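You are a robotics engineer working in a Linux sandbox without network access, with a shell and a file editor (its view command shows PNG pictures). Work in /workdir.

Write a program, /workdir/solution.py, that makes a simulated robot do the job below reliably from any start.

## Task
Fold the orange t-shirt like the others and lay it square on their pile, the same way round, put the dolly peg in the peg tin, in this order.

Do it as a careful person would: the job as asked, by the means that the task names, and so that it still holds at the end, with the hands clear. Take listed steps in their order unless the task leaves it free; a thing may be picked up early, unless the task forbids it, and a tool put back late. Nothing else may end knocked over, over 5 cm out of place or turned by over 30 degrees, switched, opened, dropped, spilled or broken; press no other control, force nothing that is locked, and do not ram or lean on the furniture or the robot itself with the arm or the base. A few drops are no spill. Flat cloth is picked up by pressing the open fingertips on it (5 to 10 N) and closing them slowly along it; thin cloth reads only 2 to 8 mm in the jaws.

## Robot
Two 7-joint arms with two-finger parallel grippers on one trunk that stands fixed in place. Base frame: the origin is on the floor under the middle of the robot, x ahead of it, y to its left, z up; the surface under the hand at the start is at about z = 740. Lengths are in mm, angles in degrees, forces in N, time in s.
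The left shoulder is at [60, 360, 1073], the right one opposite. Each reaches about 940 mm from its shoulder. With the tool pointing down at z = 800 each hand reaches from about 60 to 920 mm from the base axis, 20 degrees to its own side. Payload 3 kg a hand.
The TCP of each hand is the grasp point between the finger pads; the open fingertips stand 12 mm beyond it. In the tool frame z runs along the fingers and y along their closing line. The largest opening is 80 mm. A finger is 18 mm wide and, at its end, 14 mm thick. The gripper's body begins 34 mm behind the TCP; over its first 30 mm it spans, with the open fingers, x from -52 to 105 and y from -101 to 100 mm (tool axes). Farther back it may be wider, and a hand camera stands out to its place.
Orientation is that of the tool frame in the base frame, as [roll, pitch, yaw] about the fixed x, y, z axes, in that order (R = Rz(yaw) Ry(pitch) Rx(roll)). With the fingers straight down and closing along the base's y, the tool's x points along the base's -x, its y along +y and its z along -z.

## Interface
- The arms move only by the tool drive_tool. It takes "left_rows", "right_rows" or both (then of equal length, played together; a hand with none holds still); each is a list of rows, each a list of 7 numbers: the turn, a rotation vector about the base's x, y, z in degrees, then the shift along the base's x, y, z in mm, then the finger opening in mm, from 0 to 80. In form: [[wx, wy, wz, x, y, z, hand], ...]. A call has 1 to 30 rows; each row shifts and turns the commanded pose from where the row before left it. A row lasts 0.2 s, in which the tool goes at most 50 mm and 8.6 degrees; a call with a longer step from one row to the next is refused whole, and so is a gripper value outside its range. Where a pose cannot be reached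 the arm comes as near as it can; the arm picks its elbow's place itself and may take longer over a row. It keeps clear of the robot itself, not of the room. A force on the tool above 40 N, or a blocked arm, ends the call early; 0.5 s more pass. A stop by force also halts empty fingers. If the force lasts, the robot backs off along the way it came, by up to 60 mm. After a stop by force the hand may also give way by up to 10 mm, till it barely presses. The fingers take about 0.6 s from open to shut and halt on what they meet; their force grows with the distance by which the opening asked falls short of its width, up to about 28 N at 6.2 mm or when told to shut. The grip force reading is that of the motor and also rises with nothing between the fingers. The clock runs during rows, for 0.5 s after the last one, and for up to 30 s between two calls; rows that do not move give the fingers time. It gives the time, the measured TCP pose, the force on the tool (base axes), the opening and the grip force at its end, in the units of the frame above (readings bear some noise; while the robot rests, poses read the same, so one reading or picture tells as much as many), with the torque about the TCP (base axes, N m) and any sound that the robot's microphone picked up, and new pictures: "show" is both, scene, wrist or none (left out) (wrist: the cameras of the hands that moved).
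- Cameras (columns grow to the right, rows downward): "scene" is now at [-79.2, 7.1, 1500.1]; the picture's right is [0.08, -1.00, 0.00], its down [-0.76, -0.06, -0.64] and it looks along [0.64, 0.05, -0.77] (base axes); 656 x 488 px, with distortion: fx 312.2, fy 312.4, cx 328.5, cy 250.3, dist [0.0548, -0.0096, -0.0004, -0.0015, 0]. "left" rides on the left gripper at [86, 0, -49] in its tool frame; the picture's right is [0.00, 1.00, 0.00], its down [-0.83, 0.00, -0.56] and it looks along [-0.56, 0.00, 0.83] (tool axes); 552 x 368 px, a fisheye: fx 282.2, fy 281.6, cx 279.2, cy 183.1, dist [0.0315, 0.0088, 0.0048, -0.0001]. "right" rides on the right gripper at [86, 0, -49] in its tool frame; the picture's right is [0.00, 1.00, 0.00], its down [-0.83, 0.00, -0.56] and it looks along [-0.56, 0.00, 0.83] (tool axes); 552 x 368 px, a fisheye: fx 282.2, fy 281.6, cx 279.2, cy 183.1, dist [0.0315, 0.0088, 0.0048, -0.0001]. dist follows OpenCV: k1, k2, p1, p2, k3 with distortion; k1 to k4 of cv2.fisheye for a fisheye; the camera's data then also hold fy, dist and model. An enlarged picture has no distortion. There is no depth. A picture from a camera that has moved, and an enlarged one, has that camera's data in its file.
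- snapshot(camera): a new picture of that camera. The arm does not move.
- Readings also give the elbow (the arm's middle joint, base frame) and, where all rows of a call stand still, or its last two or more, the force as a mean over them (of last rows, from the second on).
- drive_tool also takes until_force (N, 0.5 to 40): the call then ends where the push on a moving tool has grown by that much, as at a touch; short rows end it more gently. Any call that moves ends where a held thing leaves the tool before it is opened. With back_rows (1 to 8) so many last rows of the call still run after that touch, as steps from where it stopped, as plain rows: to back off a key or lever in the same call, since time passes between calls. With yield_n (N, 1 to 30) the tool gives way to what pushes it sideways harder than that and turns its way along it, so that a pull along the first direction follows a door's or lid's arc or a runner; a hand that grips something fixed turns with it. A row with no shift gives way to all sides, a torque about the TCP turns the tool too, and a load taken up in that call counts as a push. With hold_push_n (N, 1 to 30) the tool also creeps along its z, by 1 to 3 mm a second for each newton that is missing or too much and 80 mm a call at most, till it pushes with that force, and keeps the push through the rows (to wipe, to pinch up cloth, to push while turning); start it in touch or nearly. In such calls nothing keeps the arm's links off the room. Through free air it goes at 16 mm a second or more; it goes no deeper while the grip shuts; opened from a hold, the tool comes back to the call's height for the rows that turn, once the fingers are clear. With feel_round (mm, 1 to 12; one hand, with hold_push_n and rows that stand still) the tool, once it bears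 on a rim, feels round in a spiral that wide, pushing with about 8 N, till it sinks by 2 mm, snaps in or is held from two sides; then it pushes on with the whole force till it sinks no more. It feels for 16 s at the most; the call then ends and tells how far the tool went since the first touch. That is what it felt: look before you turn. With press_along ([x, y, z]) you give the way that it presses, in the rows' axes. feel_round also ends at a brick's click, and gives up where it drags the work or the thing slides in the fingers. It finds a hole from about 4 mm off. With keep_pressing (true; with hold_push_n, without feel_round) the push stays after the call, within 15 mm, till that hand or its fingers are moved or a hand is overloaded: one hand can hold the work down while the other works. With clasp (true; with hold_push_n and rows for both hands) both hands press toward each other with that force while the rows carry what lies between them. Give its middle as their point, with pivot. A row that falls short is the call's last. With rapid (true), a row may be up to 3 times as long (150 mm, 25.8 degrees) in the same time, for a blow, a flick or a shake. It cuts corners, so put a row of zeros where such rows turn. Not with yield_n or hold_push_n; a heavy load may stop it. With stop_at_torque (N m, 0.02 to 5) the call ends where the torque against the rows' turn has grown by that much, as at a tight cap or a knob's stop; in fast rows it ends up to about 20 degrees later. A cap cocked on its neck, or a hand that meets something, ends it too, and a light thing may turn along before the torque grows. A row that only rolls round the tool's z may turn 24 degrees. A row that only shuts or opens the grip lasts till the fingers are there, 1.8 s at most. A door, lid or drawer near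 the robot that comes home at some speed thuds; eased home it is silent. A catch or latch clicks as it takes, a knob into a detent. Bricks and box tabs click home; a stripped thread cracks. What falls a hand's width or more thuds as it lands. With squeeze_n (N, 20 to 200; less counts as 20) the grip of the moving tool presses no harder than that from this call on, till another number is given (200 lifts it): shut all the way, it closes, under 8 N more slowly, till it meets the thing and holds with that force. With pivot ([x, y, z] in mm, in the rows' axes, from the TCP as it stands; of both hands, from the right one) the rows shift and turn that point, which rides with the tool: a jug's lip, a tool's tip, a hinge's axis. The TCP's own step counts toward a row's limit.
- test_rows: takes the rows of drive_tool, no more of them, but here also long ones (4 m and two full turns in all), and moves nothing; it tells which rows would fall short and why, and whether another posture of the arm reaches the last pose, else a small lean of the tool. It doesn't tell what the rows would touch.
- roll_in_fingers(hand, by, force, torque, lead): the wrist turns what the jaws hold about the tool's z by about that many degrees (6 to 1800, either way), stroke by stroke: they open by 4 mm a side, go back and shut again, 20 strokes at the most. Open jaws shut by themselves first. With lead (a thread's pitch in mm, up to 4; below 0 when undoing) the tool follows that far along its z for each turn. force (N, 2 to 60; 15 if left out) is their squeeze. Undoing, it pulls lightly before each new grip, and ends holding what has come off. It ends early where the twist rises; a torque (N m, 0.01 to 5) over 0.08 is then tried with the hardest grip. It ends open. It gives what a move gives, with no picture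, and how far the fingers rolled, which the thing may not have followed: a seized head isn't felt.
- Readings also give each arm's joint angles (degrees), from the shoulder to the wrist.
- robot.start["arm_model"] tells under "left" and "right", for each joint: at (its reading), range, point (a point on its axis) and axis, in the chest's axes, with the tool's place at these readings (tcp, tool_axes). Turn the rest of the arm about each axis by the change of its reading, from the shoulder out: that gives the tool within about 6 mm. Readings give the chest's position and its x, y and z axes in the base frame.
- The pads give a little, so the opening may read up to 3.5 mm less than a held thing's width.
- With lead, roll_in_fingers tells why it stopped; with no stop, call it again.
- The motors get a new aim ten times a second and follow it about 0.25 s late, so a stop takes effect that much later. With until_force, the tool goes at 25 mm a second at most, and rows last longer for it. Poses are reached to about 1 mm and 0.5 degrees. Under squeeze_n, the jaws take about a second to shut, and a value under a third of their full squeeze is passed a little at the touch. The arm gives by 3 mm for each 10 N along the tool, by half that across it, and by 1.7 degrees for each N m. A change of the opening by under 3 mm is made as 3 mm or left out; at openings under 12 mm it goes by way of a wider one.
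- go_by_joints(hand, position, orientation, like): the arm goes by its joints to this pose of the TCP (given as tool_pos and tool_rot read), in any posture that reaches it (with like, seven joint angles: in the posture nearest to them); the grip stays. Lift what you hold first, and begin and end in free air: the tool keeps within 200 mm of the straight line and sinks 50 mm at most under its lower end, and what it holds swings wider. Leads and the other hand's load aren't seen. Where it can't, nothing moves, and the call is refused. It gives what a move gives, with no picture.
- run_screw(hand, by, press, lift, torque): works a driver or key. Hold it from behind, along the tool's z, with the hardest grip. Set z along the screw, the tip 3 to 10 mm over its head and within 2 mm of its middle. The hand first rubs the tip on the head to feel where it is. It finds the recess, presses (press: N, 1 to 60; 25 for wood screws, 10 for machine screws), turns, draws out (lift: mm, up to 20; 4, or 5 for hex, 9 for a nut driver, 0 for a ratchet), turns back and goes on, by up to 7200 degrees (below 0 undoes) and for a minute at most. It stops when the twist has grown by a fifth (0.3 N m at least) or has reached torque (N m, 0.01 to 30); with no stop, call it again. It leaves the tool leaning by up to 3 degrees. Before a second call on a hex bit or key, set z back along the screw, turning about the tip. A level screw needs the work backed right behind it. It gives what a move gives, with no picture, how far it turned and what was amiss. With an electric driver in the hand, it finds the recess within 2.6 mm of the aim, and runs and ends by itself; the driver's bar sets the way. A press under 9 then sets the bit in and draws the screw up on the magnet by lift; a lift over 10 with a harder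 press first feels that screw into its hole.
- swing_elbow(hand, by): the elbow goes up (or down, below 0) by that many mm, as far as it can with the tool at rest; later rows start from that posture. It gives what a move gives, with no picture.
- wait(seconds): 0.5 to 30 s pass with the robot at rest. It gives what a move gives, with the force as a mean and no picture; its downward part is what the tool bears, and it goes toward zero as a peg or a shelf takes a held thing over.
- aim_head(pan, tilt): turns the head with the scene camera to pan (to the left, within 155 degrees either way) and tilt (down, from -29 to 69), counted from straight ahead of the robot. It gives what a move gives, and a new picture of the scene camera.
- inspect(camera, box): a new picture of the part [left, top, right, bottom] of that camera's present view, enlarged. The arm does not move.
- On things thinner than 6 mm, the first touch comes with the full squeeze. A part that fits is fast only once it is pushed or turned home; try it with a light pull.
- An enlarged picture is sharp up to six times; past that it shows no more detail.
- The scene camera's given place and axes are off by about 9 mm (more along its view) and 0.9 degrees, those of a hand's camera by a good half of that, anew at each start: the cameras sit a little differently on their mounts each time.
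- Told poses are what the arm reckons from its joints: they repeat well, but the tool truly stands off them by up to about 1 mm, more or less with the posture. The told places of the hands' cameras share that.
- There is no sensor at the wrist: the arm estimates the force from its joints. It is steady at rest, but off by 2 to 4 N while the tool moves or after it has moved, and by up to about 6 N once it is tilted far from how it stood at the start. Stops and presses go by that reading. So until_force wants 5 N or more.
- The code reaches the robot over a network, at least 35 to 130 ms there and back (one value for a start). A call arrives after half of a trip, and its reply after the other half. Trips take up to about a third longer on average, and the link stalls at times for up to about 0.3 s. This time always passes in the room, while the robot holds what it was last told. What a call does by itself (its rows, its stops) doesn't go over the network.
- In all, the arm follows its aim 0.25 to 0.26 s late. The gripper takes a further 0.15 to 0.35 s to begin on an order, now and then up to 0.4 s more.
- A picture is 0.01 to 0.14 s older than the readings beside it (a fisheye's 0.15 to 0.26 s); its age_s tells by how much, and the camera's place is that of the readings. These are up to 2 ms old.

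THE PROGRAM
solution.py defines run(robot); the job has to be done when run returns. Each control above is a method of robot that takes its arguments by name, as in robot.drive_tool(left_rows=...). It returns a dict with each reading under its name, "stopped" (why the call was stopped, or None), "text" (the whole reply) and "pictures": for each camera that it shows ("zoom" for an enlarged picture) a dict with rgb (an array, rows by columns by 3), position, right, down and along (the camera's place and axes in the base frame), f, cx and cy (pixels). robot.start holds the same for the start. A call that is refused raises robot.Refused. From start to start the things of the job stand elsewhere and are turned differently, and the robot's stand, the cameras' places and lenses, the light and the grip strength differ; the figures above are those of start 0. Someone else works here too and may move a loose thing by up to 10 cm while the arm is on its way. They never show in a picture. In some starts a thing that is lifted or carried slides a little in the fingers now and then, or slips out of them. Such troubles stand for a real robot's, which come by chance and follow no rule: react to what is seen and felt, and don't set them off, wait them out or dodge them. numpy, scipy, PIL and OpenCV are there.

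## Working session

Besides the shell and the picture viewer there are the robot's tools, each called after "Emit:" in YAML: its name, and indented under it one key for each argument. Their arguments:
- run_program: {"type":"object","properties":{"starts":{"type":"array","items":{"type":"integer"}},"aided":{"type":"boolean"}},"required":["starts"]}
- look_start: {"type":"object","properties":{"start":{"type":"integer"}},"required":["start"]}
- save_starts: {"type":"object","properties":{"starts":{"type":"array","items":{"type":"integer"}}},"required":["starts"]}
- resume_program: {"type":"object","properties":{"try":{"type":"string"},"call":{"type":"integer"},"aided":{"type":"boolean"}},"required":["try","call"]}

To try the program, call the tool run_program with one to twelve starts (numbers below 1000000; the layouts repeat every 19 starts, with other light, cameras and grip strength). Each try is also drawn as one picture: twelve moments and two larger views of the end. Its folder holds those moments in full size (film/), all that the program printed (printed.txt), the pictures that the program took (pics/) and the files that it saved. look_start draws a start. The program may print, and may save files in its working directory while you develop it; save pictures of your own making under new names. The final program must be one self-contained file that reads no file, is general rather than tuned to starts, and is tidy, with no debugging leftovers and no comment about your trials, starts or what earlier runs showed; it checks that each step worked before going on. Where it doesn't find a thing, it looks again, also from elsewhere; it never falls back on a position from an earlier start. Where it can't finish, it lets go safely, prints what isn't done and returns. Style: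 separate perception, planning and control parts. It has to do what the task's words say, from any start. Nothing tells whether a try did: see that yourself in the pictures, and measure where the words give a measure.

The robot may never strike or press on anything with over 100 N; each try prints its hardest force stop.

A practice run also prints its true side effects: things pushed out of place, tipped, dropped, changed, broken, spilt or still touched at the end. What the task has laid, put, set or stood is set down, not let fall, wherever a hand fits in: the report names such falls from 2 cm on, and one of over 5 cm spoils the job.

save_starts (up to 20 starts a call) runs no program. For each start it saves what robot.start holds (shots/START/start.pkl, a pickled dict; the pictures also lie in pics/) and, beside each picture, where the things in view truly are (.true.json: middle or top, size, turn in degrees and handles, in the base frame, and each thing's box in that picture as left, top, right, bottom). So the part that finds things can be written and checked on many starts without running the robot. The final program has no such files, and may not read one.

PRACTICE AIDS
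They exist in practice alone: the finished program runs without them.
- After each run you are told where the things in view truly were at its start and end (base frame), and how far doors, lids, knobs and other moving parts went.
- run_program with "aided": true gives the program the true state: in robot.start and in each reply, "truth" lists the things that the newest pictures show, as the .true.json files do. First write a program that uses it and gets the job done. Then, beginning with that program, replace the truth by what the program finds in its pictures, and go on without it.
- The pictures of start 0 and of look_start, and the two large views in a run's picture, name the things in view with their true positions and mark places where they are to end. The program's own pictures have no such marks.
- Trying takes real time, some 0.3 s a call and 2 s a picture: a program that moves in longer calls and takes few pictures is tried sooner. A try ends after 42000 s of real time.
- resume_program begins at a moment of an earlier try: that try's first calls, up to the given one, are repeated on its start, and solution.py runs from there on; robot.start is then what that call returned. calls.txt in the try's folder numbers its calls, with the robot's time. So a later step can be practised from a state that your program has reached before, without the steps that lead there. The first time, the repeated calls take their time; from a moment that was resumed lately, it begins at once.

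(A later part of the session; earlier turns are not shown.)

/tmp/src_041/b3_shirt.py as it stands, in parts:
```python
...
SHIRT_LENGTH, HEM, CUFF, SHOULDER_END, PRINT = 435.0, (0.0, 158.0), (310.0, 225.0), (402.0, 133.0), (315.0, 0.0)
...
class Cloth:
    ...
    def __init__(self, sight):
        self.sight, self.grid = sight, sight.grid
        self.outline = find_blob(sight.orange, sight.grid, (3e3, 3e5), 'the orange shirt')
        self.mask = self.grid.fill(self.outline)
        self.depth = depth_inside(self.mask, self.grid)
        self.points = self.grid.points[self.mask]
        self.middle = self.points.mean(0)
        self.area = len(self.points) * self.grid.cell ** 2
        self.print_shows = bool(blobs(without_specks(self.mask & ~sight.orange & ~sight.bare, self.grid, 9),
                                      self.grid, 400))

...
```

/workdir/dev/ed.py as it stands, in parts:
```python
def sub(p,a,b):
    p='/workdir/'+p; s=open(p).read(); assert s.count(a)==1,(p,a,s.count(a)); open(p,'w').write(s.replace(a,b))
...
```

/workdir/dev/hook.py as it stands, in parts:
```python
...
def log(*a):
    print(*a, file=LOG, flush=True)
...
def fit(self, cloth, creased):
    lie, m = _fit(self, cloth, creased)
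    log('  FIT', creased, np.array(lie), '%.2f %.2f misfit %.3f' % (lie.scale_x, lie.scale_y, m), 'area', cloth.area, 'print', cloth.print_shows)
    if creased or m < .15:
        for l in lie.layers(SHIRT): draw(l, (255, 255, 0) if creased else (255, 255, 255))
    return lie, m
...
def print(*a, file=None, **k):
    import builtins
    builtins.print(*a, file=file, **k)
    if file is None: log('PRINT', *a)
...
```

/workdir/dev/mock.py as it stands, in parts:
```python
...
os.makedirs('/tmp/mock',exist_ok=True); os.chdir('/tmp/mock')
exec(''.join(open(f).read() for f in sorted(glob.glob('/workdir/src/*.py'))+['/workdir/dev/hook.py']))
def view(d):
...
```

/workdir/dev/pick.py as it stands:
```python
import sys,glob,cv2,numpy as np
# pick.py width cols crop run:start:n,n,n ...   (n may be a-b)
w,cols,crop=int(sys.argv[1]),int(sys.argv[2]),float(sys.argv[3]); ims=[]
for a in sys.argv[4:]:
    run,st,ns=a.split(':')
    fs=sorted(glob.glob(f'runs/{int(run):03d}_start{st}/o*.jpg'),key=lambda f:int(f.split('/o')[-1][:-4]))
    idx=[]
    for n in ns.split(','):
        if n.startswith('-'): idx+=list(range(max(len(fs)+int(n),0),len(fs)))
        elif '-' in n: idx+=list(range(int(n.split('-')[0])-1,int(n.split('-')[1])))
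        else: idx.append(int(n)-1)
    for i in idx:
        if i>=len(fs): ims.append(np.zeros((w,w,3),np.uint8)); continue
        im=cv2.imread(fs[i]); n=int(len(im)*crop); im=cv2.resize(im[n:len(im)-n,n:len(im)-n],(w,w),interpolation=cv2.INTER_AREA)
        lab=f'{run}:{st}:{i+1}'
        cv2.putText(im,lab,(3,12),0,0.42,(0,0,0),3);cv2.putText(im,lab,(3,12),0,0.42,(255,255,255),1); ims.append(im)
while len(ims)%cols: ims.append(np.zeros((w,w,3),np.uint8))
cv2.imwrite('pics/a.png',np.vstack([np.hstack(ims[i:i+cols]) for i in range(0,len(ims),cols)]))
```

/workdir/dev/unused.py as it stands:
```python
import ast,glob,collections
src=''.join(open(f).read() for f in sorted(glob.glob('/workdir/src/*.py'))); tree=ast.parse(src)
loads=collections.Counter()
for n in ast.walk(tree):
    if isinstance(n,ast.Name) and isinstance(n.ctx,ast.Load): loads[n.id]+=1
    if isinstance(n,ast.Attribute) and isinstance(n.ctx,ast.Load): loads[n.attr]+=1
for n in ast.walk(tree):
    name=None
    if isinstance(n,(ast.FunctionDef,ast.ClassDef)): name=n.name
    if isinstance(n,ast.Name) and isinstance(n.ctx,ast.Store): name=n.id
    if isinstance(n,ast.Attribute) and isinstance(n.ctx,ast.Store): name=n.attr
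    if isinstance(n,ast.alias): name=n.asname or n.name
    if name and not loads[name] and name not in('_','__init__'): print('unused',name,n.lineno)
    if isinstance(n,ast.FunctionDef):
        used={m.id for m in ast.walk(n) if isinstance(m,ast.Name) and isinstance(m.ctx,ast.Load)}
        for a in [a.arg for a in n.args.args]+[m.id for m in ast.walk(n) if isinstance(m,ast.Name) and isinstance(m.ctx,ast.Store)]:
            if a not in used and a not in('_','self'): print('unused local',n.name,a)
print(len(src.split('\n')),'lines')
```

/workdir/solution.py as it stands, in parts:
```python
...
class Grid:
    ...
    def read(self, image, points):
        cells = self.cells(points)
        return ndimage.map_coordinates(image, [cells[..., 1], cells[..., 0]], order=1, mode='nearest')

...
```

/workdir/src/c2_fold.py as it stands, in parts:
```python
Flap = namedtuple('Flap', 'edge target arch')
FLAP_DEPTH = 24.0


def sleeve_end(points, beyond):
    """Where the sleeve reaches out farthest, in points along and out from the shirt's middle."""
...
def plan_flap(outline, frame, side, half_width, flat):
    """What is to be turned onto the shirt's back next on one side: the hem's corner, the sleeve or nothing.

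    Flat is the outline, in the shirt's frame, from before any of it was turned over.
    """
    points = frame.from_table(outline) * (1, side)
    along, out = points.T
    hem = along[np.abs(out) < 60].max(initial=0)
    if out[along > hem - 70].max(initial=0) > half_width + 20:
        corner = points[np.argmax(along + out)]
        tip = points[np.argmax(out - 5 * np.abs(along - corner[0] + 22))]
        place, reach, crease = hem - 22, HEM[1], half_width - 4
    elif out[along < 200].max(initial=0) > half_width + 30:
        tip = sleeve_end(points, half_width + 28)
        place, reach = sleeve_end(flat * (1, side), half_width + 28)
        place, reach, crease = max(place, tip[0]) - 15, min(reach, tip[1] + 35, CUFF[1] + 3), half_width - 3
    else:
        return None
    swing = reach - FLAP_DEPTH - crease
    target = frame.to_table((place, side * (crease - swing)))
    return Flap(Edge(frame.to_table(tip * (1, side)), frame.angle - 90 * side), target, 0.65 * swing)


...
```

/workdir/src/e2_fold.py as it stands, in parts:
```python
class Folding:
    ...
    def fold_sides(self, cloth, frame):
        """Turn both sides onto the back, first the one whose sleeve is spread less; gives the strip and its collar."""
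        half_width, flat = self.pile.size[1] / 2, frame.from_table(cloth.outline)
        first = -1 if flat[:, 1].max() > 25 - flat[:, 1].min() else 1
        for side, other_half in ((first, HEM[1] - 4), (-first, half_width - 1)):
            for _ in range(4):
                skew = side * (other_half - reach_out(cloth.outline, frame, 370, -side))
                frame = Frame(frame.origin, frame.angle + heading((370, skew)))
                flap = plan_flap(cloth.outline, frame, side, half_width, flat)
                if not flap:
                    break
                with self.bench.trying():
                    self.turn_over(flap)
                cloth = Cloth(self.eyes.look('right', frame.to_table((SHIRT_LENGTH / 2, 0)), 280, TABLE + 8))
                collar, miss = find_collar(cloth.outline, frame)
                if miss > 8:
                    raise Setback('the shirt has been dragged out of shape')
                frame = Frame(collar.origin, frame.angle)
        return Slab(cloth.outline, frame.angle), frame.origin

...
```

View /workdir/pics/a.png

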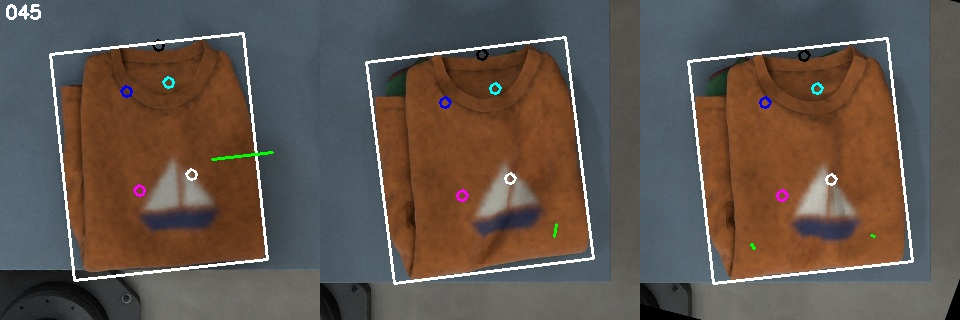

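```bash
cd /workdir && cat > dev/widths.py <<'E'
import re,glob,sys,numpy as np
np.set_printoptions(precision=0,suppress=True,linewidth=200)
for r in sys.argv[1:]:
    X=[]
    for f in sorted(glob.glob(f'/workdir/runs/{r}_*/log.txt')):
        for l in open(f):
            if l.startswith('  SIDES'): s=eval(re.search(r'\[\[.*?\]\]',l)[0])
            if l.startswith('STRIP'): X.append(s)
    X=np.array(X); print(r,len(X),'\n',np.median(X,0),'\n sum',np.median(X.sum(1),0),'sd',X.sum(1).std(0))
E
python dev/widths.py 038 041; python dev/pick.py 380 5 0.12 041:292:10 041:285:10 041:288:10 041:289:10 041:293:10 041:294:10 041:297:10 041:301:11 041:286:10 041:287:10
```

```text
038 33 
 [[79. 83. 87. 88. 88.]
 [82. 78. 75. 78. 81.]] 
 sum [161. 160. 156. 155. 163.] sd [10. 10. 14. 16. 19.]
041 24 
 [[83. 86. 87. 88. 88.]
 [81. 87. 89. 86. 84.]] 
 sum [166. 173. 178. 174. 172.] sd [13. 12.  8. 10.  7.]
```

View /workdir/pics/a.png

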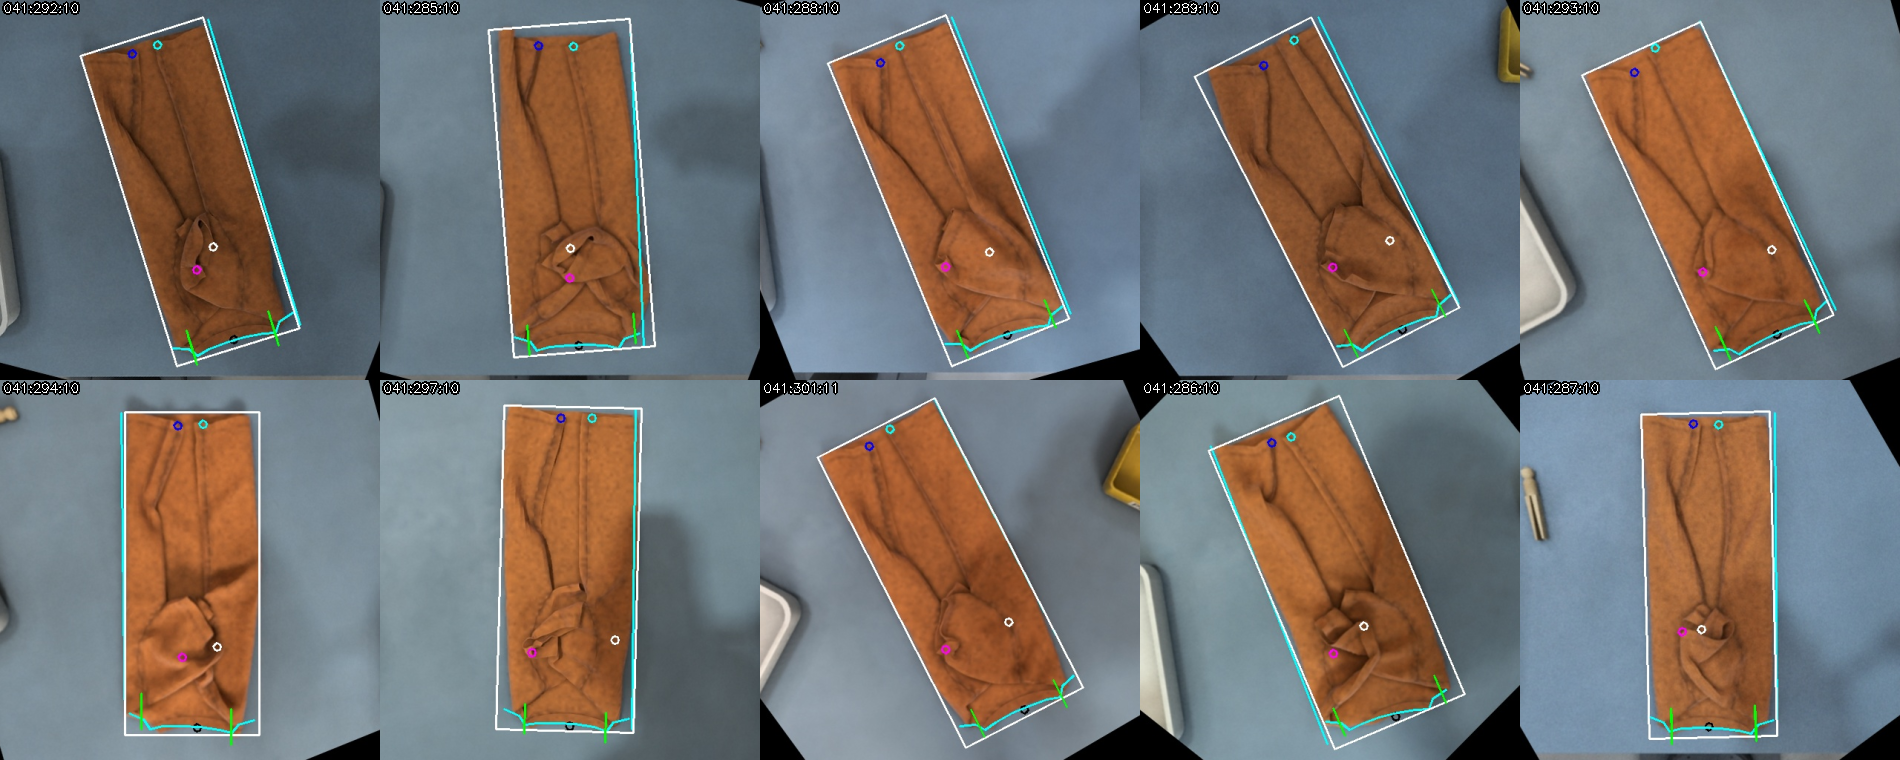

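```bash
cd /workdir && python - <<'E'
exec(open('dev/ed.py').read())
sub('src/b3_shirt.py',"        self.area = len(self.points) * self.grid.cell ** 2\n","")
sub('dev/hook.py',"cloth.area","len(cloth.points)")
sub('src/c2_fold.py',"FLAP_DEPTH = 24.0\n","FLAP_DEPTH = 24.0\n# The sides are folded in farther at the hem, so that the upper half will cover it.\nTAPER = 4.0\n")
sub('src/c2_fold.py',"hem - 22, HEM[1], half_width - 4","hem - 22, HEM[1], half_width - TAPER - 4")
sub('src/e2_fold.py',"(-first, half_width - 1)","(-first, half_width - TAPER - 1)")
E
python /tmp/q.py; python dev/unused.py; awk 'length>120' src/*.py; cat src/*.py > solution.py; python -m py_compile solution.py; grep -n "truth\|open(" solution.py; rm -rf /tmp/src_046; cp -r src /tmp/src_046; python -c "print([(n,n%19) for n in range(303,345)])"
```

```text
227 Frame(origin=array([748.5, -21.8]), angle=np.float64(9.766532723904637)) 6.752526760101318
-> the shirt does not lie square on the pile
212 Frame(origin=array([ 678.9, -257.6]), angle=np.float64(22.63855381596116)) 6.634769678115845
-> 
Setback: the orange shirt is not in sight
-> 
-> 
214 Frame(origin=array([673.3, -93.3]), angle=np.float64(18.740789160212444)) 5.5398924350738525
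1759 lines
[(303, 18), (304, 0), (305, 1), (306, 2), (307, 3), (308, 4), (309, 5), (310, 6), (311, 7), (312, 8), (313, 9), (314, 10), (315, 11), (316, 12), (317, 13), (318, 14), (319, 15), (320, 16), (321, 17), (322, 18), (323, 0), (324, 1), (325, 2), (326, 3), (327, 4), (328, 5), (329, 6), (330, 7), (331, 8), (332, 9), (333, 10), (334, 11), (335, 12), (336, 13), (337, 14), (338, 15), (339, 16), (340, 17), (341, 18), (342, 0), (343, 1), (344, 2)]
```

Emit:
run_program:
  starts: [303,304,305,306,307,308,309,310,311,312,313,314]

```text
start 303: the program ran to its end; ended at 1250 s after 563 calls; force stops 0; side effects: none; picture: runs/046_start303/film.png
truly, at the start (base frame, mm): orange t-shirt middle [523.0, 339.0, 770.0], its own corners (two of the hem, then the upper outer ends) [[494.0, 353.0, 746.0], [484.0, 329.0, 746.0], [540.0, 250.0, 745.0], [428.0, 409.0, 745.0]], the middle of its top edge [536.0, 385.0, 745.0], 25% lying open; dolly peg middle [700.0, 282.0, 748.0], turned -138.0 degrees; peg tin top [785.0, -486.0, 744.0], turned -111.0 degrees; shallow laundry basket middle [511.0, 326.0, 765.0], turned -87.0 degrees; yellow two-by-two brick middle [416.0, 520.0, 752.0], turned 94.0 degrees; blue two-by-two brick middle [533.0, 551.0, 752.0], turned 87.0 degrees; blue two-by-four brick middle [414.0, 596.0, 752.0], turned -91.0 degrees; clear blue two-by-two brick middle [536.0, 614.0, 752.0], turned -94.0 degrees; folded green t-shirt middle [503.0, -450.0, 771.0], turned -90.0 degrees; folded red t-shirt middle [514.0, -447.0, 750.0], turned -93.0 degrees; yellow two-by-two brick middle [414.0, 671.0, 752.0], turned 86.0 degrees; yellow two-by-two brick middle [476.0, 671.0, 752.0], turned -92.0 degrees
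truly, at the end (base frame, mm): orange t-shirt middle [482.0, -457.0, 795.0], its own corners (two of the hem, then the upper outer ends) [[559.0, -427.0, 791.0], [549.0, -484.0, 789.0], [473.0, -443.0, 786.0], [467.0, -473.0, 803.0]], the middle of its top edge [601.0, -441.0, 783.0], 28% lying open; dolly peg middle [785.0, -485.0, 752.0], turned -110.0 degrees; peg tin top [785.0, -486.0, 744.0], turned -111.0 degrees; blue two-by-four brick middle [414.0, 596.0, 752.0], turned -91.0 degrees; yellow two-by-two brick middle [414.0, 671.0, 752.0], turned 86.0 degrees; yellow two-by-two brick middle [416.0, 520.0, 752.0], turned 94.0 degrees; yellow two-by-two brick middle [476.0, 671.0, 752.0], turned -92.0 degrees; folded green t-shirt middle [503.0, -451.0, 771.0], turned -89.0 degrees; clear blue two-by-two brick middle [536.0, 614.0, 752.0], turned -94.0 degrees; blue two-by-two brick middle [533.0, 551.0, 752.0], turned 87.0 degrees; black two-by-two brick middle [532.0, 673.0, 752.0], turned 94.0 degrees; folded red t-shirt middle [513.0, -447.0, 750.0], turned -93.0 degrees; red two-by-four brick middle [595.0, 654.0, 752.0], turned 91.0 degrees; grey base plate middle [501.0, 827.0, 745.0], turned 90.0 degrees
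Setback: the shirt is not folded neatly: its size is wrong
Setback: the shirt is not folded neatly: its size is wrong, it is not square, something sticks out, its collar is not in the middle, its front is not on top

start 304: the program ran to its end; ended at 456 s after 213 calls; force stops 0; side effects: none; picture: runs/046_start304/film.png
truly, at the start (base frame, mm): orange t-shirt middle [475.0, 360.0, 770.0], its own corners (two of the hem, then the upper outer ends) [[449.0, 379.0, 746.0], [436.0, 357.0, 746.0], [477.0, 270.0, 745.0], [394.0, 445.0, 745.0]], the middle of its top edge [497.0, 403.0, 745.0], 25% lying open; dolly peg middle [739.0, 318.0, 748.0], turned -33.0 degrees; peg tin top [719.0, -389.0, 744.0], turned -93.0 degrees; shallow laundry basket middle [461.0, 349.0, 765.0], turned -97.0 degrees; blue two-by-two brick middle [483.0, 601.0, 752.0], turned 87.0 degrees; yellow two-by-two brick middle [366.0, 570.0, 752.0], turned 94.0 degrees; folded green t-shirt middle [442.0, -390.0, 771.0], turned -88.0 degrees; folded red t-shirt middle [453.0, -385.0, 750.0], turned -90.0 degrees; clear blue two-by-two brick middle [486.0, 664.0, 752.0], turned -94.0 degrees; blue two-by-four brick middle [364.0, 646.0, 752.0], turned -91.0 degrees
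truly, at the end (base frame, mm): orange t-shirt middle [428.0, -391.0, 797.0], its own corners (two of the hem, then the upper outer ends) [[507.0, -400.0, 788.0], [520.0, -420.0, 791.0], [424.0, -355.0, 790.0], [403.0, -393.0, 795.0]], the middle of its top edge [546.0, -395.0, 790.0], 25% lying open; dolly peg middle [720.0, -388.0, 752.0], turned -92.0 degrees; peg tin top [719.0, -389.0, 744.0], turned -93.0 degrees; yellow two-by-two brick middle [366.0, 570.0, 752.0], turned 94.0 degrees; blue two-by-four brick middle [364.0, 646.0, 752.0], turned -91.0 degrees; yellow two-by-two brick middle [364.0, 721.0, 752.0], turned 86.0 degrees; yellow two-by-two brick middle [426.0, 721.0, 752.0], turned -92.0 degrees; blue two-by-two brick middle [483.0, 601.0, 752.0], turned 87.0 degrees; clear blue two-by-two brick middle [486.0, 664.0, 752.0], turned -94.0 degrees; black two-by-two brick middle [482.0, 723.0, 752.0], turned 94.0 degrees; folded green t-shirt middle [442.0, -390.0, 771.0], turned -88.0 degrees; folded red t-shirt middle [453.0, -385.0, 750.0], turned -90.0 degrees; red two-by-four brick middle [545.0, 704.0, 752.0], turned 91.0 degrees; shallow laundry basket middle [461.0, 349.0, 765.0], turned -97.0 degrees; grey base plate middle [451.0, 877.0, 745.0], turned 90.0 degrees

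start 305: the program ran to its end; ended at 419 s after 200 calls; force stops 0; side effects: none; picture: runs/046_start305/film.png
truly, at the start (base frame, mm): orange t-shirt middle [449.0, 224.0, 770.0], its own corners (two of the hem, then the upper outer ends) [[419.0, 236.0, 746.0], [412.0, 211.0, 746.0], [474.0, 137.0, 745.0], [348.0, 285.0, 745.0]], the middle of its top edge [458.0, 272.0, 745.0], 24% lying open; dolly peg middle [697.0, 243.0, 748.0], turned 25.0 degrees; peg tin top [655.0, -455.0, 744.0], turned -111.0 degrees; shallow laundry basket middle [438.0, 210.0, 765.0], turned -81.0 degrees; blue two-by-two brick middle [433.0, 451.0, 752.0], turned 87.0 degrees; yellow two-by-two brick middle [316.0, 420.0, 752.0], turned 94.0 degrees; clear blue two-by-two brick middle [436.0, 514.0, 752.0], turned -94.0 degrees; red two-by-four brick middle [495.0, 554.0, 752.0], turned 91.0 degrees; blue two-by-four brick middle [314.0, 496.0, 752.0], turned -91.0 degrees; black two-by-two brick middle [432.0, 573.0, 752.0], turned 94.0 degrees
truly, at the end (base frame, mm): orange t-shirt middle [377.0, -511.0, 794.0], its own corners (two of the hem, then the upper outer ends) [[465.0, -504.0, 791.0], [462.0, -548.0, 791.0], [373.0, -464.0, 792.0], [368.0, -513.0, 790.0]], the middle of its top edge [501.0, -505.0, 783.0], 28% lying open; dolly peg middle [657.0, -453.0, 752.0], turned 69.0 degrees; peg tin top [655.0, -455.0, 744.0], turned -111.0 degrees; yellow two-by-two brick middle [314.0, 570.0, 752.0], turned 86.0 degrees; yellow two-by-two brick middle [376.0, 571.0, 752.0], turned -92.0 degrees; folded green t-shirt middle [399.0, -507.0, 771.0], turned -93.0 degrees; blue two-by-four brick middle [314.0, 496.0, 752.0], turned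 -91.0 degrees; black two-by-two brick middle [432.0, 573.0, 752.0], turned 94.0 degrees; folded red t-shirt middle [410.0, -506.0, 750.0], turned -95.0 degrees; clear blue two-by-two brick middle [436.0, 514.0, 752.0], turned -94.0 degrees; grey base plate middle [401.0, 727.0, 745.0], turned 90.0 degrees; yellow two-by-two brick middle [316.0, 420.0, 752.0], turned 94.0 degrees; blue two-by-two brick middle [433.0, 451.0, 752.0], turned 87.0 degrees; red two-by-four brick middle [495.0, 554.0, 752.0], turned 91.0 degrees

start 306: the program ran to its end; ended at 484 s after 212 calls; force stops 0; side effects: none; picture: runs/046_start306/film.png
truly, at the start (base frame, mm): orange t-shirt middle [596.0, 414.0, 770.0], its own corners (two of the hem, then the upper outer ends) [[568.0, 432.0, 746.0], [557.0, 409.0, 746.0], [604.0, 325.0, 745.0], [508.0, 494.0, 745.0]], the middle of its top edge [614.0, 460.0, 745.0], 25% lying open; dolly peg middle [740.0, 235.0, 748.0], turned -168.0 degrees; peg tin top [814.0, -405.0, 744.0], turned -77.0 degrees; shallow laundry basket middle [582.0, 403.0, 765.0], turned -93.0 degrees; yellow two-by-two brick middle [466.0, 569.0, 752.0], turned 94.0 degrees; blue two-by-two brick middle [583.0, 601.0, 752.0], turned 87.0 degrees; blue two-by-four brick middle [464.0, 646.0, 752.0], turned -91.0 degrees; clear blue two-by-two brick middle [586.0, 664.0, 752.0], turned -94.0 degrees; folded green t-shirt middle [544.0, -406.0, 771.0], turned -93.0 degrees; folded red t-shirt middle [554.0, -405.0, 750.0], turned -95.0 degrees
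truly, at the end (base frame, mm): orange t-shirt middle [522.0, -409.0, 796.0], its own corners (two of the hem, then the upper outer ends) [[631.0, -407.0, 789.0], [617.0, -437.0, 791.0], [492.0, -386.0, 790.0], [519.0, -425.0, 795.0]], the middle of its top edge [639.0, -416.0, 792.0], 25% lying open; dolly peg middle [815.0, -405.0, 752.0], turned -76.0 degrees; peg tin top [814.0, -405.0, 744.0], turned -77.0 degrees; yellow two-by-two brick middle [466.0, 569.0, 752.0], turned 94.0 degrees; blue two-by-four brick middle [464.0, 646.0, 752.0], turned -91.0 degrees; yellow two-by-two brick middle [464.0, 720.0, 752.0], turned 86.0 degrees; yellow two-by-two brick middle [526.0, 721.0, 752.0], turned -92.0 degrees; blue two-by-two brick middle [583.0, 601.0, 752.0], turned 87.0 degrees; folded green t-shirt middle [544.0, -406.0, 771.0], turned -93.0 degrees; clear blue two-by-two brick middle [586.0, 664.0, 752.0], turned -94.0 degrees; black two-by-two brick middle [582.0, 723.0, 752.0], turned 94.0 degrees; folded red t-shirt middle [554.0, -405.0, 750.0], turned -95.0 degrees
Setback: stopped in row 6 (left hand): the arm was blocked (arm near the other arm); the commanded pose is now the measured one

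start 307: the program ran to its end; ended at 687 s after 308 calls; force stops 0; side effects: none; picture: runs/046_start307/film.png
truly, at the start (base frame, mm): orange t-shirt middle [499.0, 87.0, 770.0], its own corners (two of the hem, then the upper outer ends) [[468.0, 99.0, 746.0], [461.0, 74.0, 746.0], [523.0, 0.0, 745.0], [397.0, 148.0, 745.0]], the middle of its top edge [508.0, 134.0, 745.0], 25% lying open; dolly peg middle [774.0, 2.0, 748.0], turned -132.0 degrees; peg tin top [745.0, -639.0, 744.0], turned -110.0 degrees; shallow laundry basket middle [488.0, 73.0, 765.0], turned -82.0 degrees; blue two-by-two brick middle [483.0, 301.0, 752.0], turned 87.0 degrees; clear blue two-by-two brick middle [486.0, 364.0, 752.0], turned -94.0 degrees; red two-by-four brick middle [545.0, 404.0, 752.0], turned 91.0 degrees; yellow two-by-two brick middle [366.0, 270.0, 752.0], turned 94.0 degrees; black two-by-two brick middle [482.0, 423.0, 752.0], turned 94.0 degrees; leaflet middle [774.0, 515.0, 873.0], turned -90.0 degrees; blue two-by-four brick middle [364.0, 346.0, 752.0], turned -91.0 degrees; yellow two-by-two brick middle [426.0, 421.0, 752.0], turned -92.0 degrees
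truly, at the end (base frame, mm): orange t-shirt middle [429.0, -722.0, 794.0], its own corners (two of the hem, then the upper outer ends) [[511.0, -706.0, 790.0], [515.0, -756.0, 790.0], [423.0, -685.0, 794.0], [448.0, -706.0, 789.0]], the middle of its top edge [537.0, -732.0, 783.0], 26% lying open; dolly peg middle [744.0, -637.0, 752.0], turned -109.0 degrees; peg tin top [745.0, -639.0, 744.0], turned -110.0 degrees; folded green t-shirt middle [446.0, -722.0, 771.0], turned -88.0 degrees; grey base plate middle [451.0, 577.0, 745.0], turned 90.0 degrees; yellow two-by-two brick middle [364.0, 421.0, 752.0], turned 86.0 degrees; folded red t-shirt middle [456.0, -718.0, 750.0], turned -91.0 degrees; yellow two-by-two brick middle [426.0, 421.0, 752.0], turned -92.0 degrees; black two-by-two brick middle [482.0, 423.0, 752.0], turned 94.0 degrees; blue two-by-four brick middle [364.0, 346.0, 752.0], turned -91.0 degrees; clear blue two-by-two brick middle [486.0, 364.0, 752.0], turned -94.0 degrees; red two-by-four brick middle [545.0, 404.0, 752.0], turned 91.0 degrees
Setback: the shirt is not folded neatly: its size is wrong

start 308: the program ran to its end; ended at 2341 s after 1006 calls; force stops 0; side effects: none; picture: runs/046_start308/film.png
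truly, at the start (base frame, mm): orange t-shirt middle [424.0, 53.0, 770.0], its own corners (two of the hem, then the upper outer ends) [[396.0, 70.0, 746.0], [385.0, 47.0, 746.0], [434.0, -36.0, 745.0], [335.0, 131.0, 745.0]], the middle of its top edge [441.0, 99.0, 745.0], 25% lying open; dolly peg middle [650.0, -79.0, 748.0], turned -1.0 degrees; peg tin top [698.0, -648.0, 744.0], turned -93.0 degrees; shallow laundry basket middle [411.0, 41.0, 765.0], turned -91.0 degrees; blue two-by-two brick middle [433.0, 251.0, 752.0], turned 87.0 degrees; clear blue two-by-two brick middle [436.0, 314.0, 752.0], turned -94.0 degrees; yellow two-by-two brick middle [316.0, 220.0, 752.0], turned 94.0 degrees; red two-by-four brick middle [495.0, 354.0, 752.0], turned 91.0 degrees; blue two-by-four brick middle [314.0, 296.0, 752.0], turned -91.0 degrees; black two-by-two brick middle [432.0, 373.0, 752.0], turned 94.0 degrees
truly, at the end (base frame, mm): orange t-shirt middle [390.0, -750.0, 795.0], its own corners (two of the hem, then the upper outer ends) [[469.0, -734.0, 793.0], [467.0, -761.0, 788.0], [394.0, -788.0, 789.0], [390.0, -678.0, 789.0]], the middle of its top edge [499.0, -732.0, 783.0], 26% lying open; dolly peg middle [700.0, -645.0, 752.0], turned -93.0 degrees; peg tin top [698.0, -648.0, 744.0], turned -93.0 degrees; grey base plate middle [401.0, 527.0, 745.0], turned 90.0 degrees; folded green t-shirt middle [402.0, -748.0, 771.0], turned -84.0 degrees; folded red t-shirt middle [413.0, -734.0, 750.0], turned -89.0 degrees; yellow two-by-two brick middle [314.0, 370.0, 752.0], turned 86.0 degrees; yellow two-by-two brick middle [376.0, 371.0, 752.0], turned -92.0 degrees; black two-by-two brick middle [432.0, 373.0, 752.0], turned 94.0 degrees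; blue two-by-four brick middle [314.0, 296.0, 752.0], turned -91.0 degrees; red two-by-four brick middle [495.0, 354.0, 752.0], turned 91.0 degrees; clear blue two-by-two brick middle [436.0, 314.0, 752.0], turned -94.0 degrees
Setback: the shirt is not folded neatly: its collar is not in the middle
Setback: no tip of the shirt could be pinched
Setback: no tip of the shirt could be pinched
Setback: the shirt is not folded neatly: its size is wrong
Setback: the shirt is not folded neatly: its size is wrong, something sticks out
Setback: no tip of the shirt could be pinched
Setback: the shirt is not folded neatly: its size is wrong, it is not square, something sticks out

start 309: the program ran to its end; ended at 1256 s after 566 calls; force stops 0; side effects: none; picture: runs/046_start309/film.png
truly, at the start (base frame, mm): orange t-shirt middle [421.0, 205.0, 770.0], its own corners (two of the hem, then the upper outer ends) [[396.0, 225.0, 746.0], [382.0, 203.0, 746.0], [420.0, 115.0, 745.0], [343.0, 293.0, 745.0]], the middle of its top edge [444.0, 248.0, 745.0], 24% lying open; dolly peg middle [602.0, 137.0, 748.0], turned -119.0 degrees; peg tin top [629.0, -454.0, 744.0], turned -100.0 degrees; shallow laundry basket middle [407.0, 194.0, 765.0], turned -99.0 degrees; blue two-by-two brick middle [433.0, 451.0, 752.0], turned 87.0 degrees; clear blue two-by-two brick middle [436.0, 514.0, 752.0], turned -94.0 degrees; red two-by-four brick middle [496.0, 554.0, 752.0], turned 91.0 degrees; peg tin middle [629.0, -454.0, 755.0], turned -100.0 degrees
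truly, at the end (base frame, mm): orange t-shirt middle [377.0, -560.0, 796.0], its own corners (two of the hem, then the upper outer ends) [[464.0, -567.0, 794.0], [464.0, -591.0, 792.0], [359.0, -599.0, 792.0], [339.0, -538.0, 786.0]], the middle of its top edge [498.0, -550.0, 783.0], 27% lying open; dolly peg middle [629.0, -456.0, 752.0], turned -98.0 degrees; peg tin top [629.0, -454.0, 744.0], turned -100.0 degrees; folded green t-shirt middle [398.0, -565.0, 771.0], turned -92.0 degrees; yellow two-by-two brick middle [314.0, 570.0, 752.0], turned 86.0 degrees; yellow two-by-two brick middle [376.0, 571.0, 752.0], turned -92.0 degrees; blue two-by-four brick middle [314.0, 496.0, 752.0], turned -91.0 degrees; folded red t-shirt middle [409.0, -562.0, 750.0], turned -95.0 degrees; black two-by-two brick middle [432.0, 573.0, 752.0], turned 94.0 degrees; clear blue two-by-two brick middle [436.0, 514.0, 752.0], turned -94.0 degrees; grey base plate middle [401.0, 727.0, 745.0], turned 90.0 degrees; yellow two-by-two brick middle [316.0, 419.0, 752.0], turned 94.0 degrees; blue two-by-two brick middle [433.0, 451.0, 752.0], turned 87.0 degrees; red two-by-four brick middle [496.0, 554.0, 752.0], turned 91.0 degrees
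Setback: the shirt is not folded neatly: its size is wrong, it is not square, something sticks out
Setback: the shirt is not folded neatly: its size is wrong
Setback: what was held has slipped out of the fingers

start 310: the program ran to its end; ended at 1902 s after 811 calls; force stops 0; side effects: none; picture: runs/046_start310/film.png
truly, at the start (base frame, mm): orange t-shirt middle [565.0, 412.0, 770.0], its own corners (two of the hem, then the upper outer ends) [[535.0, 426.0, 746.0], [527.0, 402.0, 746.0], [585.0, 324.0, 745.0], [468.0, 479.0, 745.0]], the middle of its top edge [577.0, 459.0, 745.0], 25% lying open; dolly peg middle [760.0, 419.0, 748.0], turned 105.0 degrees; peg tin top [856.0, -358.0, 744.0], turned -79.0 degrees; shallow laundry basket middle [553.0, 399.0, 765.0], turned -85.0 degrees; yellow two-by-two brick middle [466.0, 569.0, 752.0], turned 94.0 degrees; blue two-by-two brick middle [583.0, 601.0, 752.0], turned 87.0 degrees; blue two-by-four brick middle [464.0, 646.0, 752.0], turned -91.0 degrees; clear blue two-by-two brick middle [586.0, 664.0, 752.0], turned -94.0 degrees; yellow two-by-two brick middle [526.0, 721.0, 752.0], turned -92.0 degrees; red two-by-four brick middle [646.0, 704.0, 752.0], turned 91.0 degrees; black two-by-two brick middle [582.0, 723.0, 752.0], turned 94.0 degrees; yellow two-by-two brick middle [464.0, 720.0, 752.0], turned 86.0 degrees
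truly, at the end (base frame, mm): orange t-shirt middle [527.0, -405.0, 796.0], its own corners (two of the hem, then the upper outer ends) [[611.0, -405.0, 794.0], [598.0, -434.0, 790.0], [530.0, -373.0, 791.0], [530.0, -426.0, 804.0]], the middle of its top edge [642.0, -389.0, 783.0], 27% lying open; dolly peg middle [856.0, -356.0, 752.0], turned 101.0 degrees; peg tin top [856.0, -358.0, 744.0], turned -79.0 degrees; yellow two-by-two brick middle [466.0, 569.0, 752.0], turned 94.0 degrees; blue two-by-four brick middle [464.0, 646.0, 752.0], turned -91.0 degrees; yellow two-by-two brick middle [464.0, 720.0, 752.0], turned 86.0 degrees; yellow two-by-two brick middle [526.0, 721.0, 752.0], turned -92.0 degrees; blue two-by-two brick middle [583.0, 601.0, 752.0], turned 87.0 degrees; folded green t-shirt middle [540.0, -404.0, 771.0], turned -87.0 degrees; clear blue two-by-two brick middle [586.0, 664.0, 752.0], turned -94.0 degrees; black two-by-two brick middle [582.0, 723.0, 752.0], turned 94.0 degrees; folded red t-shirt middle [551.0, -397.0, 750.0], turned -90.0 degrees; shallow laundry basket middle [553.0, 399.0, 765.0], turned -85.0 degrees
Setback: the shirt is not folded neatly: its size is wrong
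Setback: stopped in row 2 (left hand): the arm was blocked (arm near the other arm); the commanded pose is now the measured one
Setback: the shirt is not folded neatly: its size is wrong
Setback: the shirt is not folded neatly: its size is wrong
Setback: stopped in row 2 (left hand): the arm was blocked (arm near the other arm); the commanded pose is now the measured one
Setback: stopped in row 1 (left hand): the arm was blocked (arm near the other arm); the commanded pose is now the measured one
Setback: stopped in row 1 (left hand): the arm was blocked (arm near the other arm); the commanded pose is now the measured one

start 311: the program ran to its end; ended at 436 s after 213 calls; force stops 0; side effects: none; picture: runs/046_start311/film.png
truly, at the start (base frame, mm): orange t-shirt middle [542.0, 218.0, 770.0], its own corners (two of the hem, then the upper outer ends) [[512.0, 230.0, 746.0], [504.0, 205.0, 746.0], [566.0, 131.0, 745.0], [441.0, 280.0, 745.0]], the middle of its top edge [551.0, 265.0, 745.0], 25% lying open; dolly peg middle [803.0, 256.0, 748.0], turned -41.0 degrees; peg tin top [763.0, -512.0, 744.0], turned -63.0 degrees; blue two-by-two brick middle [533.0, 451.0, 752.0], turned 87.0 degrees; shallow laundry basket middle [531.0, 204.0, 765.0], turned -82.0 degrees; yellow two-by-two brick middle [416.0, 420.0, 752.0], turned 94.0 degrees; clear blue two-by-two brick middle [536.0, 514.0, 752.0], turned -94.0 degrees; blue two-by-four brick middle [414.0, 496.0, 752.0], turned -91.0 degrees; red two-by-four brick middle [595.0, 554.0, 752.0], turned 91.0 degrees; black two-by-two brick middle [532.0, 573.0, 752.0], turned 94.0 degrees; yellow two-by-two brick middle [476.0, 571.0, 752.0], turned -92.0 degrees; yellow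 two-by-two brick middle [414.0, 571.0, 752.0], turned 86.0 degrees; folded green t-shirt middle [496.0, -548.0, 771.0], turned -85.0 degrees; folded red t-shirt middle [508.0, -541.0, 750.0], turned -88.0 degrees
truly, at the end (base frame, mm): orange t-shirt middle [472.0, -555.0, 796.0], its own corners (two of the hem, then the upper outer ends) [[541.0, -548.0, 790.0], [550.0, -581.0, 791.0], [456.0, -511.0, 793.0], [483.0, -566.0, 796.0]], the middle of its top edge [593.0, -541.0, 783.0], 25% lying open; dolly peg middle [763.0, -512.0, 752.0], turned -63.0 degrees; peg tin top [763.0, -512.0, 744.0], turned -63.0 degrees; yellow two-by-two brick middle [414.0, 571.0, 752.0], turned 86.0 degrees; blue two-by-four brick middle [414.0, 496.0, 752.0], turned -91.0 degrees; folded green t-shirt middle [496.0, -549.0, 771.0], turned -85.0 degrees; yellow two-by-two brick middle [476.0, 571.0, 752.0], turned -92.0 degrees; folded red t-shirt middle [508.0, -541.0, 750.0], turned -88.0 degrees; yellow two-by-two brick middle [416.0, 420.0, 752.0], turned 94.0 degrees; black two-by-two brick middle [532.0, 573.0, 752.0], turned 94.0 degrees; grey base plate middle [501.0, 727.0, 745.0], turned 90.0 degrees; clear blue two-by-two brick middle [536.0, 514.0, 752.0], turned -94.0 degrees; blue two-by-two brick middle [533.0, 451.0, 752.0], turned 87.0 degrees; red two-by-four brick middle [595.0, 554.0, 752.0], turned 91.0 degrees

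start 312: the program ran to its end; ended at 4725 s after 1938 calls; force stops 1, the hardest at 44 N; side effects: none; picture: runs/046_start312/film.png
truly, at the start (base frame, mm): orange t-shirt middle [494.0, 347.0, 770.0], its own corners (two of the hem, then the upper outer ends) [[461.0, 349.0, 746.0], [462.0, 323.0, 746.0], [545.0, 273.0, 745.0], [378.0, 373.0, 745.0]], the middle of its top edge [487.0, 395.0, 745.0], 25% lying open; dolly peg middle [754.0, 283.0, 748.0], turned -119.0 degrees; peg tin top [770.0, -360.0, 744.0], turned -61.0 degrees; shallow laundry basket middle [488.0, 330.0, 765.0], turned -63.0 degrees; blue two-by-two brick middle [483.0, 601.0, 752.0], turned 87.0 degrees; yellow two-by-two brick middle [366.0, 569.0, 752.0], turned 94.0 degrees; peg tin middle [770.0, -360.0, 755.0], turned -61.0 degrees; clear blue two-by-two brick middle [486.0, 664.0, 752.0], turned -94.0 degrees; blue two-by-four brick middle [364.0, 646.0, 752.0], turned -91.0 degrees; leaflet middle [986.0, -175.0, 873.0], turned 90.0 degrees; folded green t-shirt middle [446.0, -371.0, 771.0], turned -90.0 degrees; red two-by-four brick middle [546.0, 704.0, 752.0], turned 91.0 degrees; folded red t-shirt middle [456.0, -368.0, 750.0], turned -92.0 degrees; black two-by-two brick middle [482.0, 723.0, 752.0], turned 94.0 degrees; yellow two-by-two brick middle [426.0, 721.0, 752.0], turned -92.0 degrees; yellow two-by-two brick middle [364.0, 720.0, 752.0], turned 86.0 degrees
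truly, at the end (base frame, mm): orange t-shirt middle [427.0, -366.0, 795.0], its own corners (two of the hem, then the upper outer ends) [[496.0, -340.0, 791.0], [492.0, -392.0, 793.0], [415.0, -377.0, 786.0], [452.0, -285.0, 791.0]], the middle of its top edge [545.0, -359.0, 783.0], 28% lying open; dolly peg middle [770.0, -360.0, 752.0], turned -60.0 degrees; peg tin top [770.0, -360.0, 744.0], turned -61.0 degrees; yellow two-by-two brick middle [366.0, 569.0, 752.0], turned 94.0 degrees; blue two-by-four brick middle [364.0, 646.0, 752.0], turned -91.0 degrees; yellow two-by-two brick middle [364.0, 720.0, 752.0], turned 86.0 degrees; yellow two-by-two brick middle [426.0, 721.0, 752.0], turned -92.0 degrees; blue two-by-two brick middle [483.0, 601.0, 752.0], turned 87.0 degrees; clear blue two-by-two brick middle [486.0, 664.0, 752.0], turned -94.0 degrees; black two-by-two brick middle [482.0, 723.0, 752.0], turned 94.0 degrees; folded green t-shirt middle [446.0, -374.0, 771.0], turned -89.0 degrees; red two-by-four brick middle [546.0, 704.0, 752.0], turned 91.0 degrees; folded red t-shirt middle [456.0, -368.0, 750.0], turned -92.0 degrees; grey base plate middle [451.0, 877.0, 745.0], turned 90.0 degrees
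Setback: what was held has slipped out of the fingers
Setback: the shirt's sides are not folded in straight
Setback: what was held has slipped out of the fingers
Setback: the shirt is not folded neatly: its size is wrong, it is not square, its front is not on top
Setback: the shirt is not folded neatly: its size is wrong
Setback: the orange shirt is not in sight
Setback: the shirt does not come to lie flat
Setback: the shirt is not folded neatly: its size is wrong
Setback: the shirt is not folded neatly: something sticks out
Setback: the shirt does not come to lie flat
Setback: the shirt is not folded neatly: its size is wrong
Setback: stopped in row 8 (right hand): the force on the tool passed its limit at 44 N (the readings are from after the stop); the commanded pose is now the measured one
Setback: the shirt is not folded neatly: its size is wrong
Setback: the orange shirt is not in sight

start 313: the program ran to its end; ended at 445 s after 211 calls; force stops 0; side effects: none; picture: runs/046_start313/film.png
truly, at the start (base frame, mm): orange t-shirt middle [500.0, 490.0, 770.0], its own corners (two of the hem, then the upper outer ends) [[467.0, 490.0, 746.0], [469.0, 464.0, 746.0], [553.0, 417.0, 745.0], [383.0, 512.0, 745.0]], the middle of its top edge [492.0, 537.0, 745.0], 25% lying open; dolly peg middle [718.0, 358.0, 748.0], turned 101.0 degrees; peg tin top [659.0, -276.0, 744.0], turned -54.0 degrees; shallow laundry basket middle [494.0, 472.0, 765.0], turned -61.0 degrees; yellow two-by-two brick middle [316.0, 669.0, 752.0], turned 94.0 degrees; blue two-by-two brick middle [433.0, 701.0, 752.0], turned 87.0 degrees; clear blue two-by-two brick middle [436.0, 764.0, 752.0], turned -94.0 degrees; blue two-by-four brick middle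 [314.0, 746.0, 752.0], turned -91.0 degrees; red two-by-four brick middle [496.0, 804.0, 752.0], turned 91.0 degrees; yellow two-by-two brick middle [376.0, 821.0, 752.0], turned -92.0 degrees; black two-by-two brick middle [432.0, 823.0, 752.0], turned 94.0 degrees; yellow two-by-two brick middle [314.0, 820.0, 752.0], turned 86.0 degrees
truly, at the end (base frame, mm): orange t-shirt middle [373.0, -282.0, 796.0], its own corners (two of the hem, then the upper outer ends) [[448.0, -261.0, 790.0], [456.0, -317.0, 789.0], [397.0, -337.0, 794.0], [398.0, -272.0, 795.0]], the middle of its top edge [484.0, -270.0, 783.0], 25% lying open; dolly peg middle [658.0, -275.0, 752.0], turned 126.0 degrees; peg tin top [659.0, -276.0, 744.0], turned -54.0 degrees; yellow two-by-two brick middle [316.0, 669.0, 752.0], turned 94.0 degrees; blue two-by-four brick middle [314.0, 746.0, 752.0], turned -91.0 degrees; blue two-by-two brick middle [433.0, 701.0, 752.0], turned 87.0 degrees; clear blue two-by-two brick middle [436.0, 764.0, 752.0], turned -94.0 degrees; yellow two-by-two brick middle [314.0, 820.0, 752.0], turned 86.0 degrees; yellow two-by-two brick middle [376.0, 821.0, 752.0], turned -92.0 degrees; shallow laundry basket middle [494.0, 472.0, 765.0], turned -61.0 degrees; black two-by-two brick middle [432.0, 823.0, 752.0], turned 94.0 degrees; red two-by-four brick middle [496.0, 804.0, 752.0], turned 91.0 degrees; folded green t-shirt middle [393.0, -287.0, 771.0], turned -91.0 degrees

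start 314: the program ran to its end; ended at 2107 s after 939 calls; force stops 0; side effects: none; picture: runs/046_start314/film.png
truly, at the start (base frame, mm): orange t-shirt middle [567.0, 354.0, 770.0], its own corners (two of the hem, then the upper outer ends) [[537.0, 368.0, 746.0], [529.0, 343.0, 746.0], [588.0, 266.0, 745.0], [469.0, 420.0, 745.0]], the middle of its top edge [578.0, 401.0, 745.0], 25% lying open; dolly peg middle [760.0, 307.0, 748.0], turned 47.0 degrees; peg tin top [864.0, -400.0, 744.0], turned -108.0 degrees; shallow laundry basket middle [555.0, 341.0, 765.0], turned -84.0 degrees; yellow two-by-two brick middle [466.0, 569.0, 752.0], turned 94.0 degrees
truly, at the end (base frame, mm): orange t-shirt middle [521.0, -421.0, 796.0], its own corners (two of the hem, then the upper outer ends) [[590.0, -414.0, 795.0], [618.0, -429.0, 795.0], [490.0, -484.0, 793.0], [476.0, -377.0, 800.0]], the middle of its top edge [621.0, -401.0, 786.0], 25% lying open; dolly peg middle [864.0, -401.0, 752.0], turned 72.0 degrees; peg tin top [864.0, -400.0, 744.0], turned -108.0 degrees; yellow two-by-two brick middle [466.0, 569.0, 752.0], turned 94.0 degrees; blue two-by-four brick middle [464.0, 646.0, 752.0], turned -91.0 degrees; yellow two-by-two brick middle [464.0, 720.0, 752.0], turned 86.0 degrees; yellow two-by-two brick middle [526.0, 721.0, 752.0], turned -92.0 degrees; blue two-by-two brick middle [583.0, 601.0, 752.0], turned 87.0 degrees; folded green t-shirt middle [540.0, -414.0, 771.0], turned -89.0 degrees; clear blue two-by-two brick middle [586.0, 664.0, 752.0], turned -94.0 degrees; black two-by-two brick middle [582.0, 723.0, 752.0], turned 94.0 degrees; folded red t-shirt middle [550.0, -409.0, 750.0], turned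 -91.0 degrees
Setback: the shirt is not folded neatly: something sticks out
Setback: the shirt does not lie square on the pile
Setback: the shirt is not folded neatly: its collar is not in the middle
Setback: the shirt is not folded neatly: its size is wrong
Setback: stopped in row 1 (left hand): the arm was blocked (forearm on the other arm); the commanded pose is now the measured one
Setback: what was held has slipped out of the fingers
```

```bash
cd /workdir; ls runs/046_start304 runs/046_start304/pics | head -60; cat runs/046_start304/pics/$(ls runs/046_start304/pics | grep zoom.json | head -1); cat runs/046_start304/pics/$(ls runs/046_start304/pics | grep right.json | sed -n 2p); head -30 runs/046_start304/calls.txt; ls runs/046_start312/pics | wc -l; df -h . | tail -1
```

```text
runs/046_start304:
calls.txt
film
film.png
pics
printed.txt
solution.py

runs/046_start304/pics:
000_left.json
000_left.png
000_right.json
000_right.png
000_scene.json
000_scene.png
004_left.json
004_left.png
004_right.json
004_right.png
008_left.json
008_left.png
008_right.json
008_right.png
013_left.json
013_left.png
013_right.json
013_right.png
016_left.json
016_left.png
016_right.json
016_right.png
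020_left.json
020_left.png
020_right.json
020_right.png
026_zoom.json
026_zoom.png
031_zoom.json
031_zoom.png
047_zoom.json
047_zoom.png
059_zoom.json
059_zoom.png
078_zoom.json
078_zoom.png
098_zoom.json
098_zoom.png
114_zoom.json
114_zoom.png
129_zoom.json
129_zoom.png
141_zoom.json
141_zoom.png
158_zoom.json
158_zoom.png
178_zoom.json
178_zoom.png
181_zoom.json
181_zoom.png
190_zoom.json
{"position": [434.2, -399.3, 1180.7], "right": [-0.5005, -0.8658, -0.0004], "down": [-0.852, 0.4925, 0.1772], "along": [-0.1532, 0.089, -0.9842], "f": 457.1, "cx": 284.6, "cy": 383.5, "age_s": 0.163}{"position": [329.8, -279.3, 1140.9], "right": [-0.6421, 0.7666, 0.004], "down": [0.6357, 0.5295, 0.5616], "along": [0.4285, 0.3632, -0.8273], "f": 282.2, "cx": 279.2, "cy": 183.1, "fy": 281.6, "dist": [0.0315, 0.0088, 0.0048, -0.0001], "model": "fisheye", "age_s": 0.189}1 1.4 s drive_tool
2 3.5 s go_by_joints
3 4.9 s go_by_joints
4 6.3 s drive_tool
5 8.2 s go_by_joints
6 9.9 s go_by_joints
7 11.3 s drive_tool
8 14.4 s go_by_joints
9 17.4 s go_by_joints
10 18.8 s drive_tool
11 20.5 s go_by_joints
12 22.3 s go_by_joints
13 23.7 s drive_tool
14 25.5 s go_by_joints
15 27.3 s go_by_joints
16 28.8 s drive_tool
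17 37.7 s go_by_joints
18 39.6 s go_by_joints
19 40.6 s drive_tool
20 40.7 s inspect
21 43.5 s go_by_joints
22 46.4 s go_by_joints
23 48.2 s drive_tool
24 48.3 s inspect
25 50.0 s go_by_joints
26 51.8 s drive_tool
27 53.7 s drive_tool
28 59.1 s drive_tool
29 63.1 s drive_tool
30 64.5 s drive_tool
356
/dev/vda        252G  7.8G   74G  10% /
```

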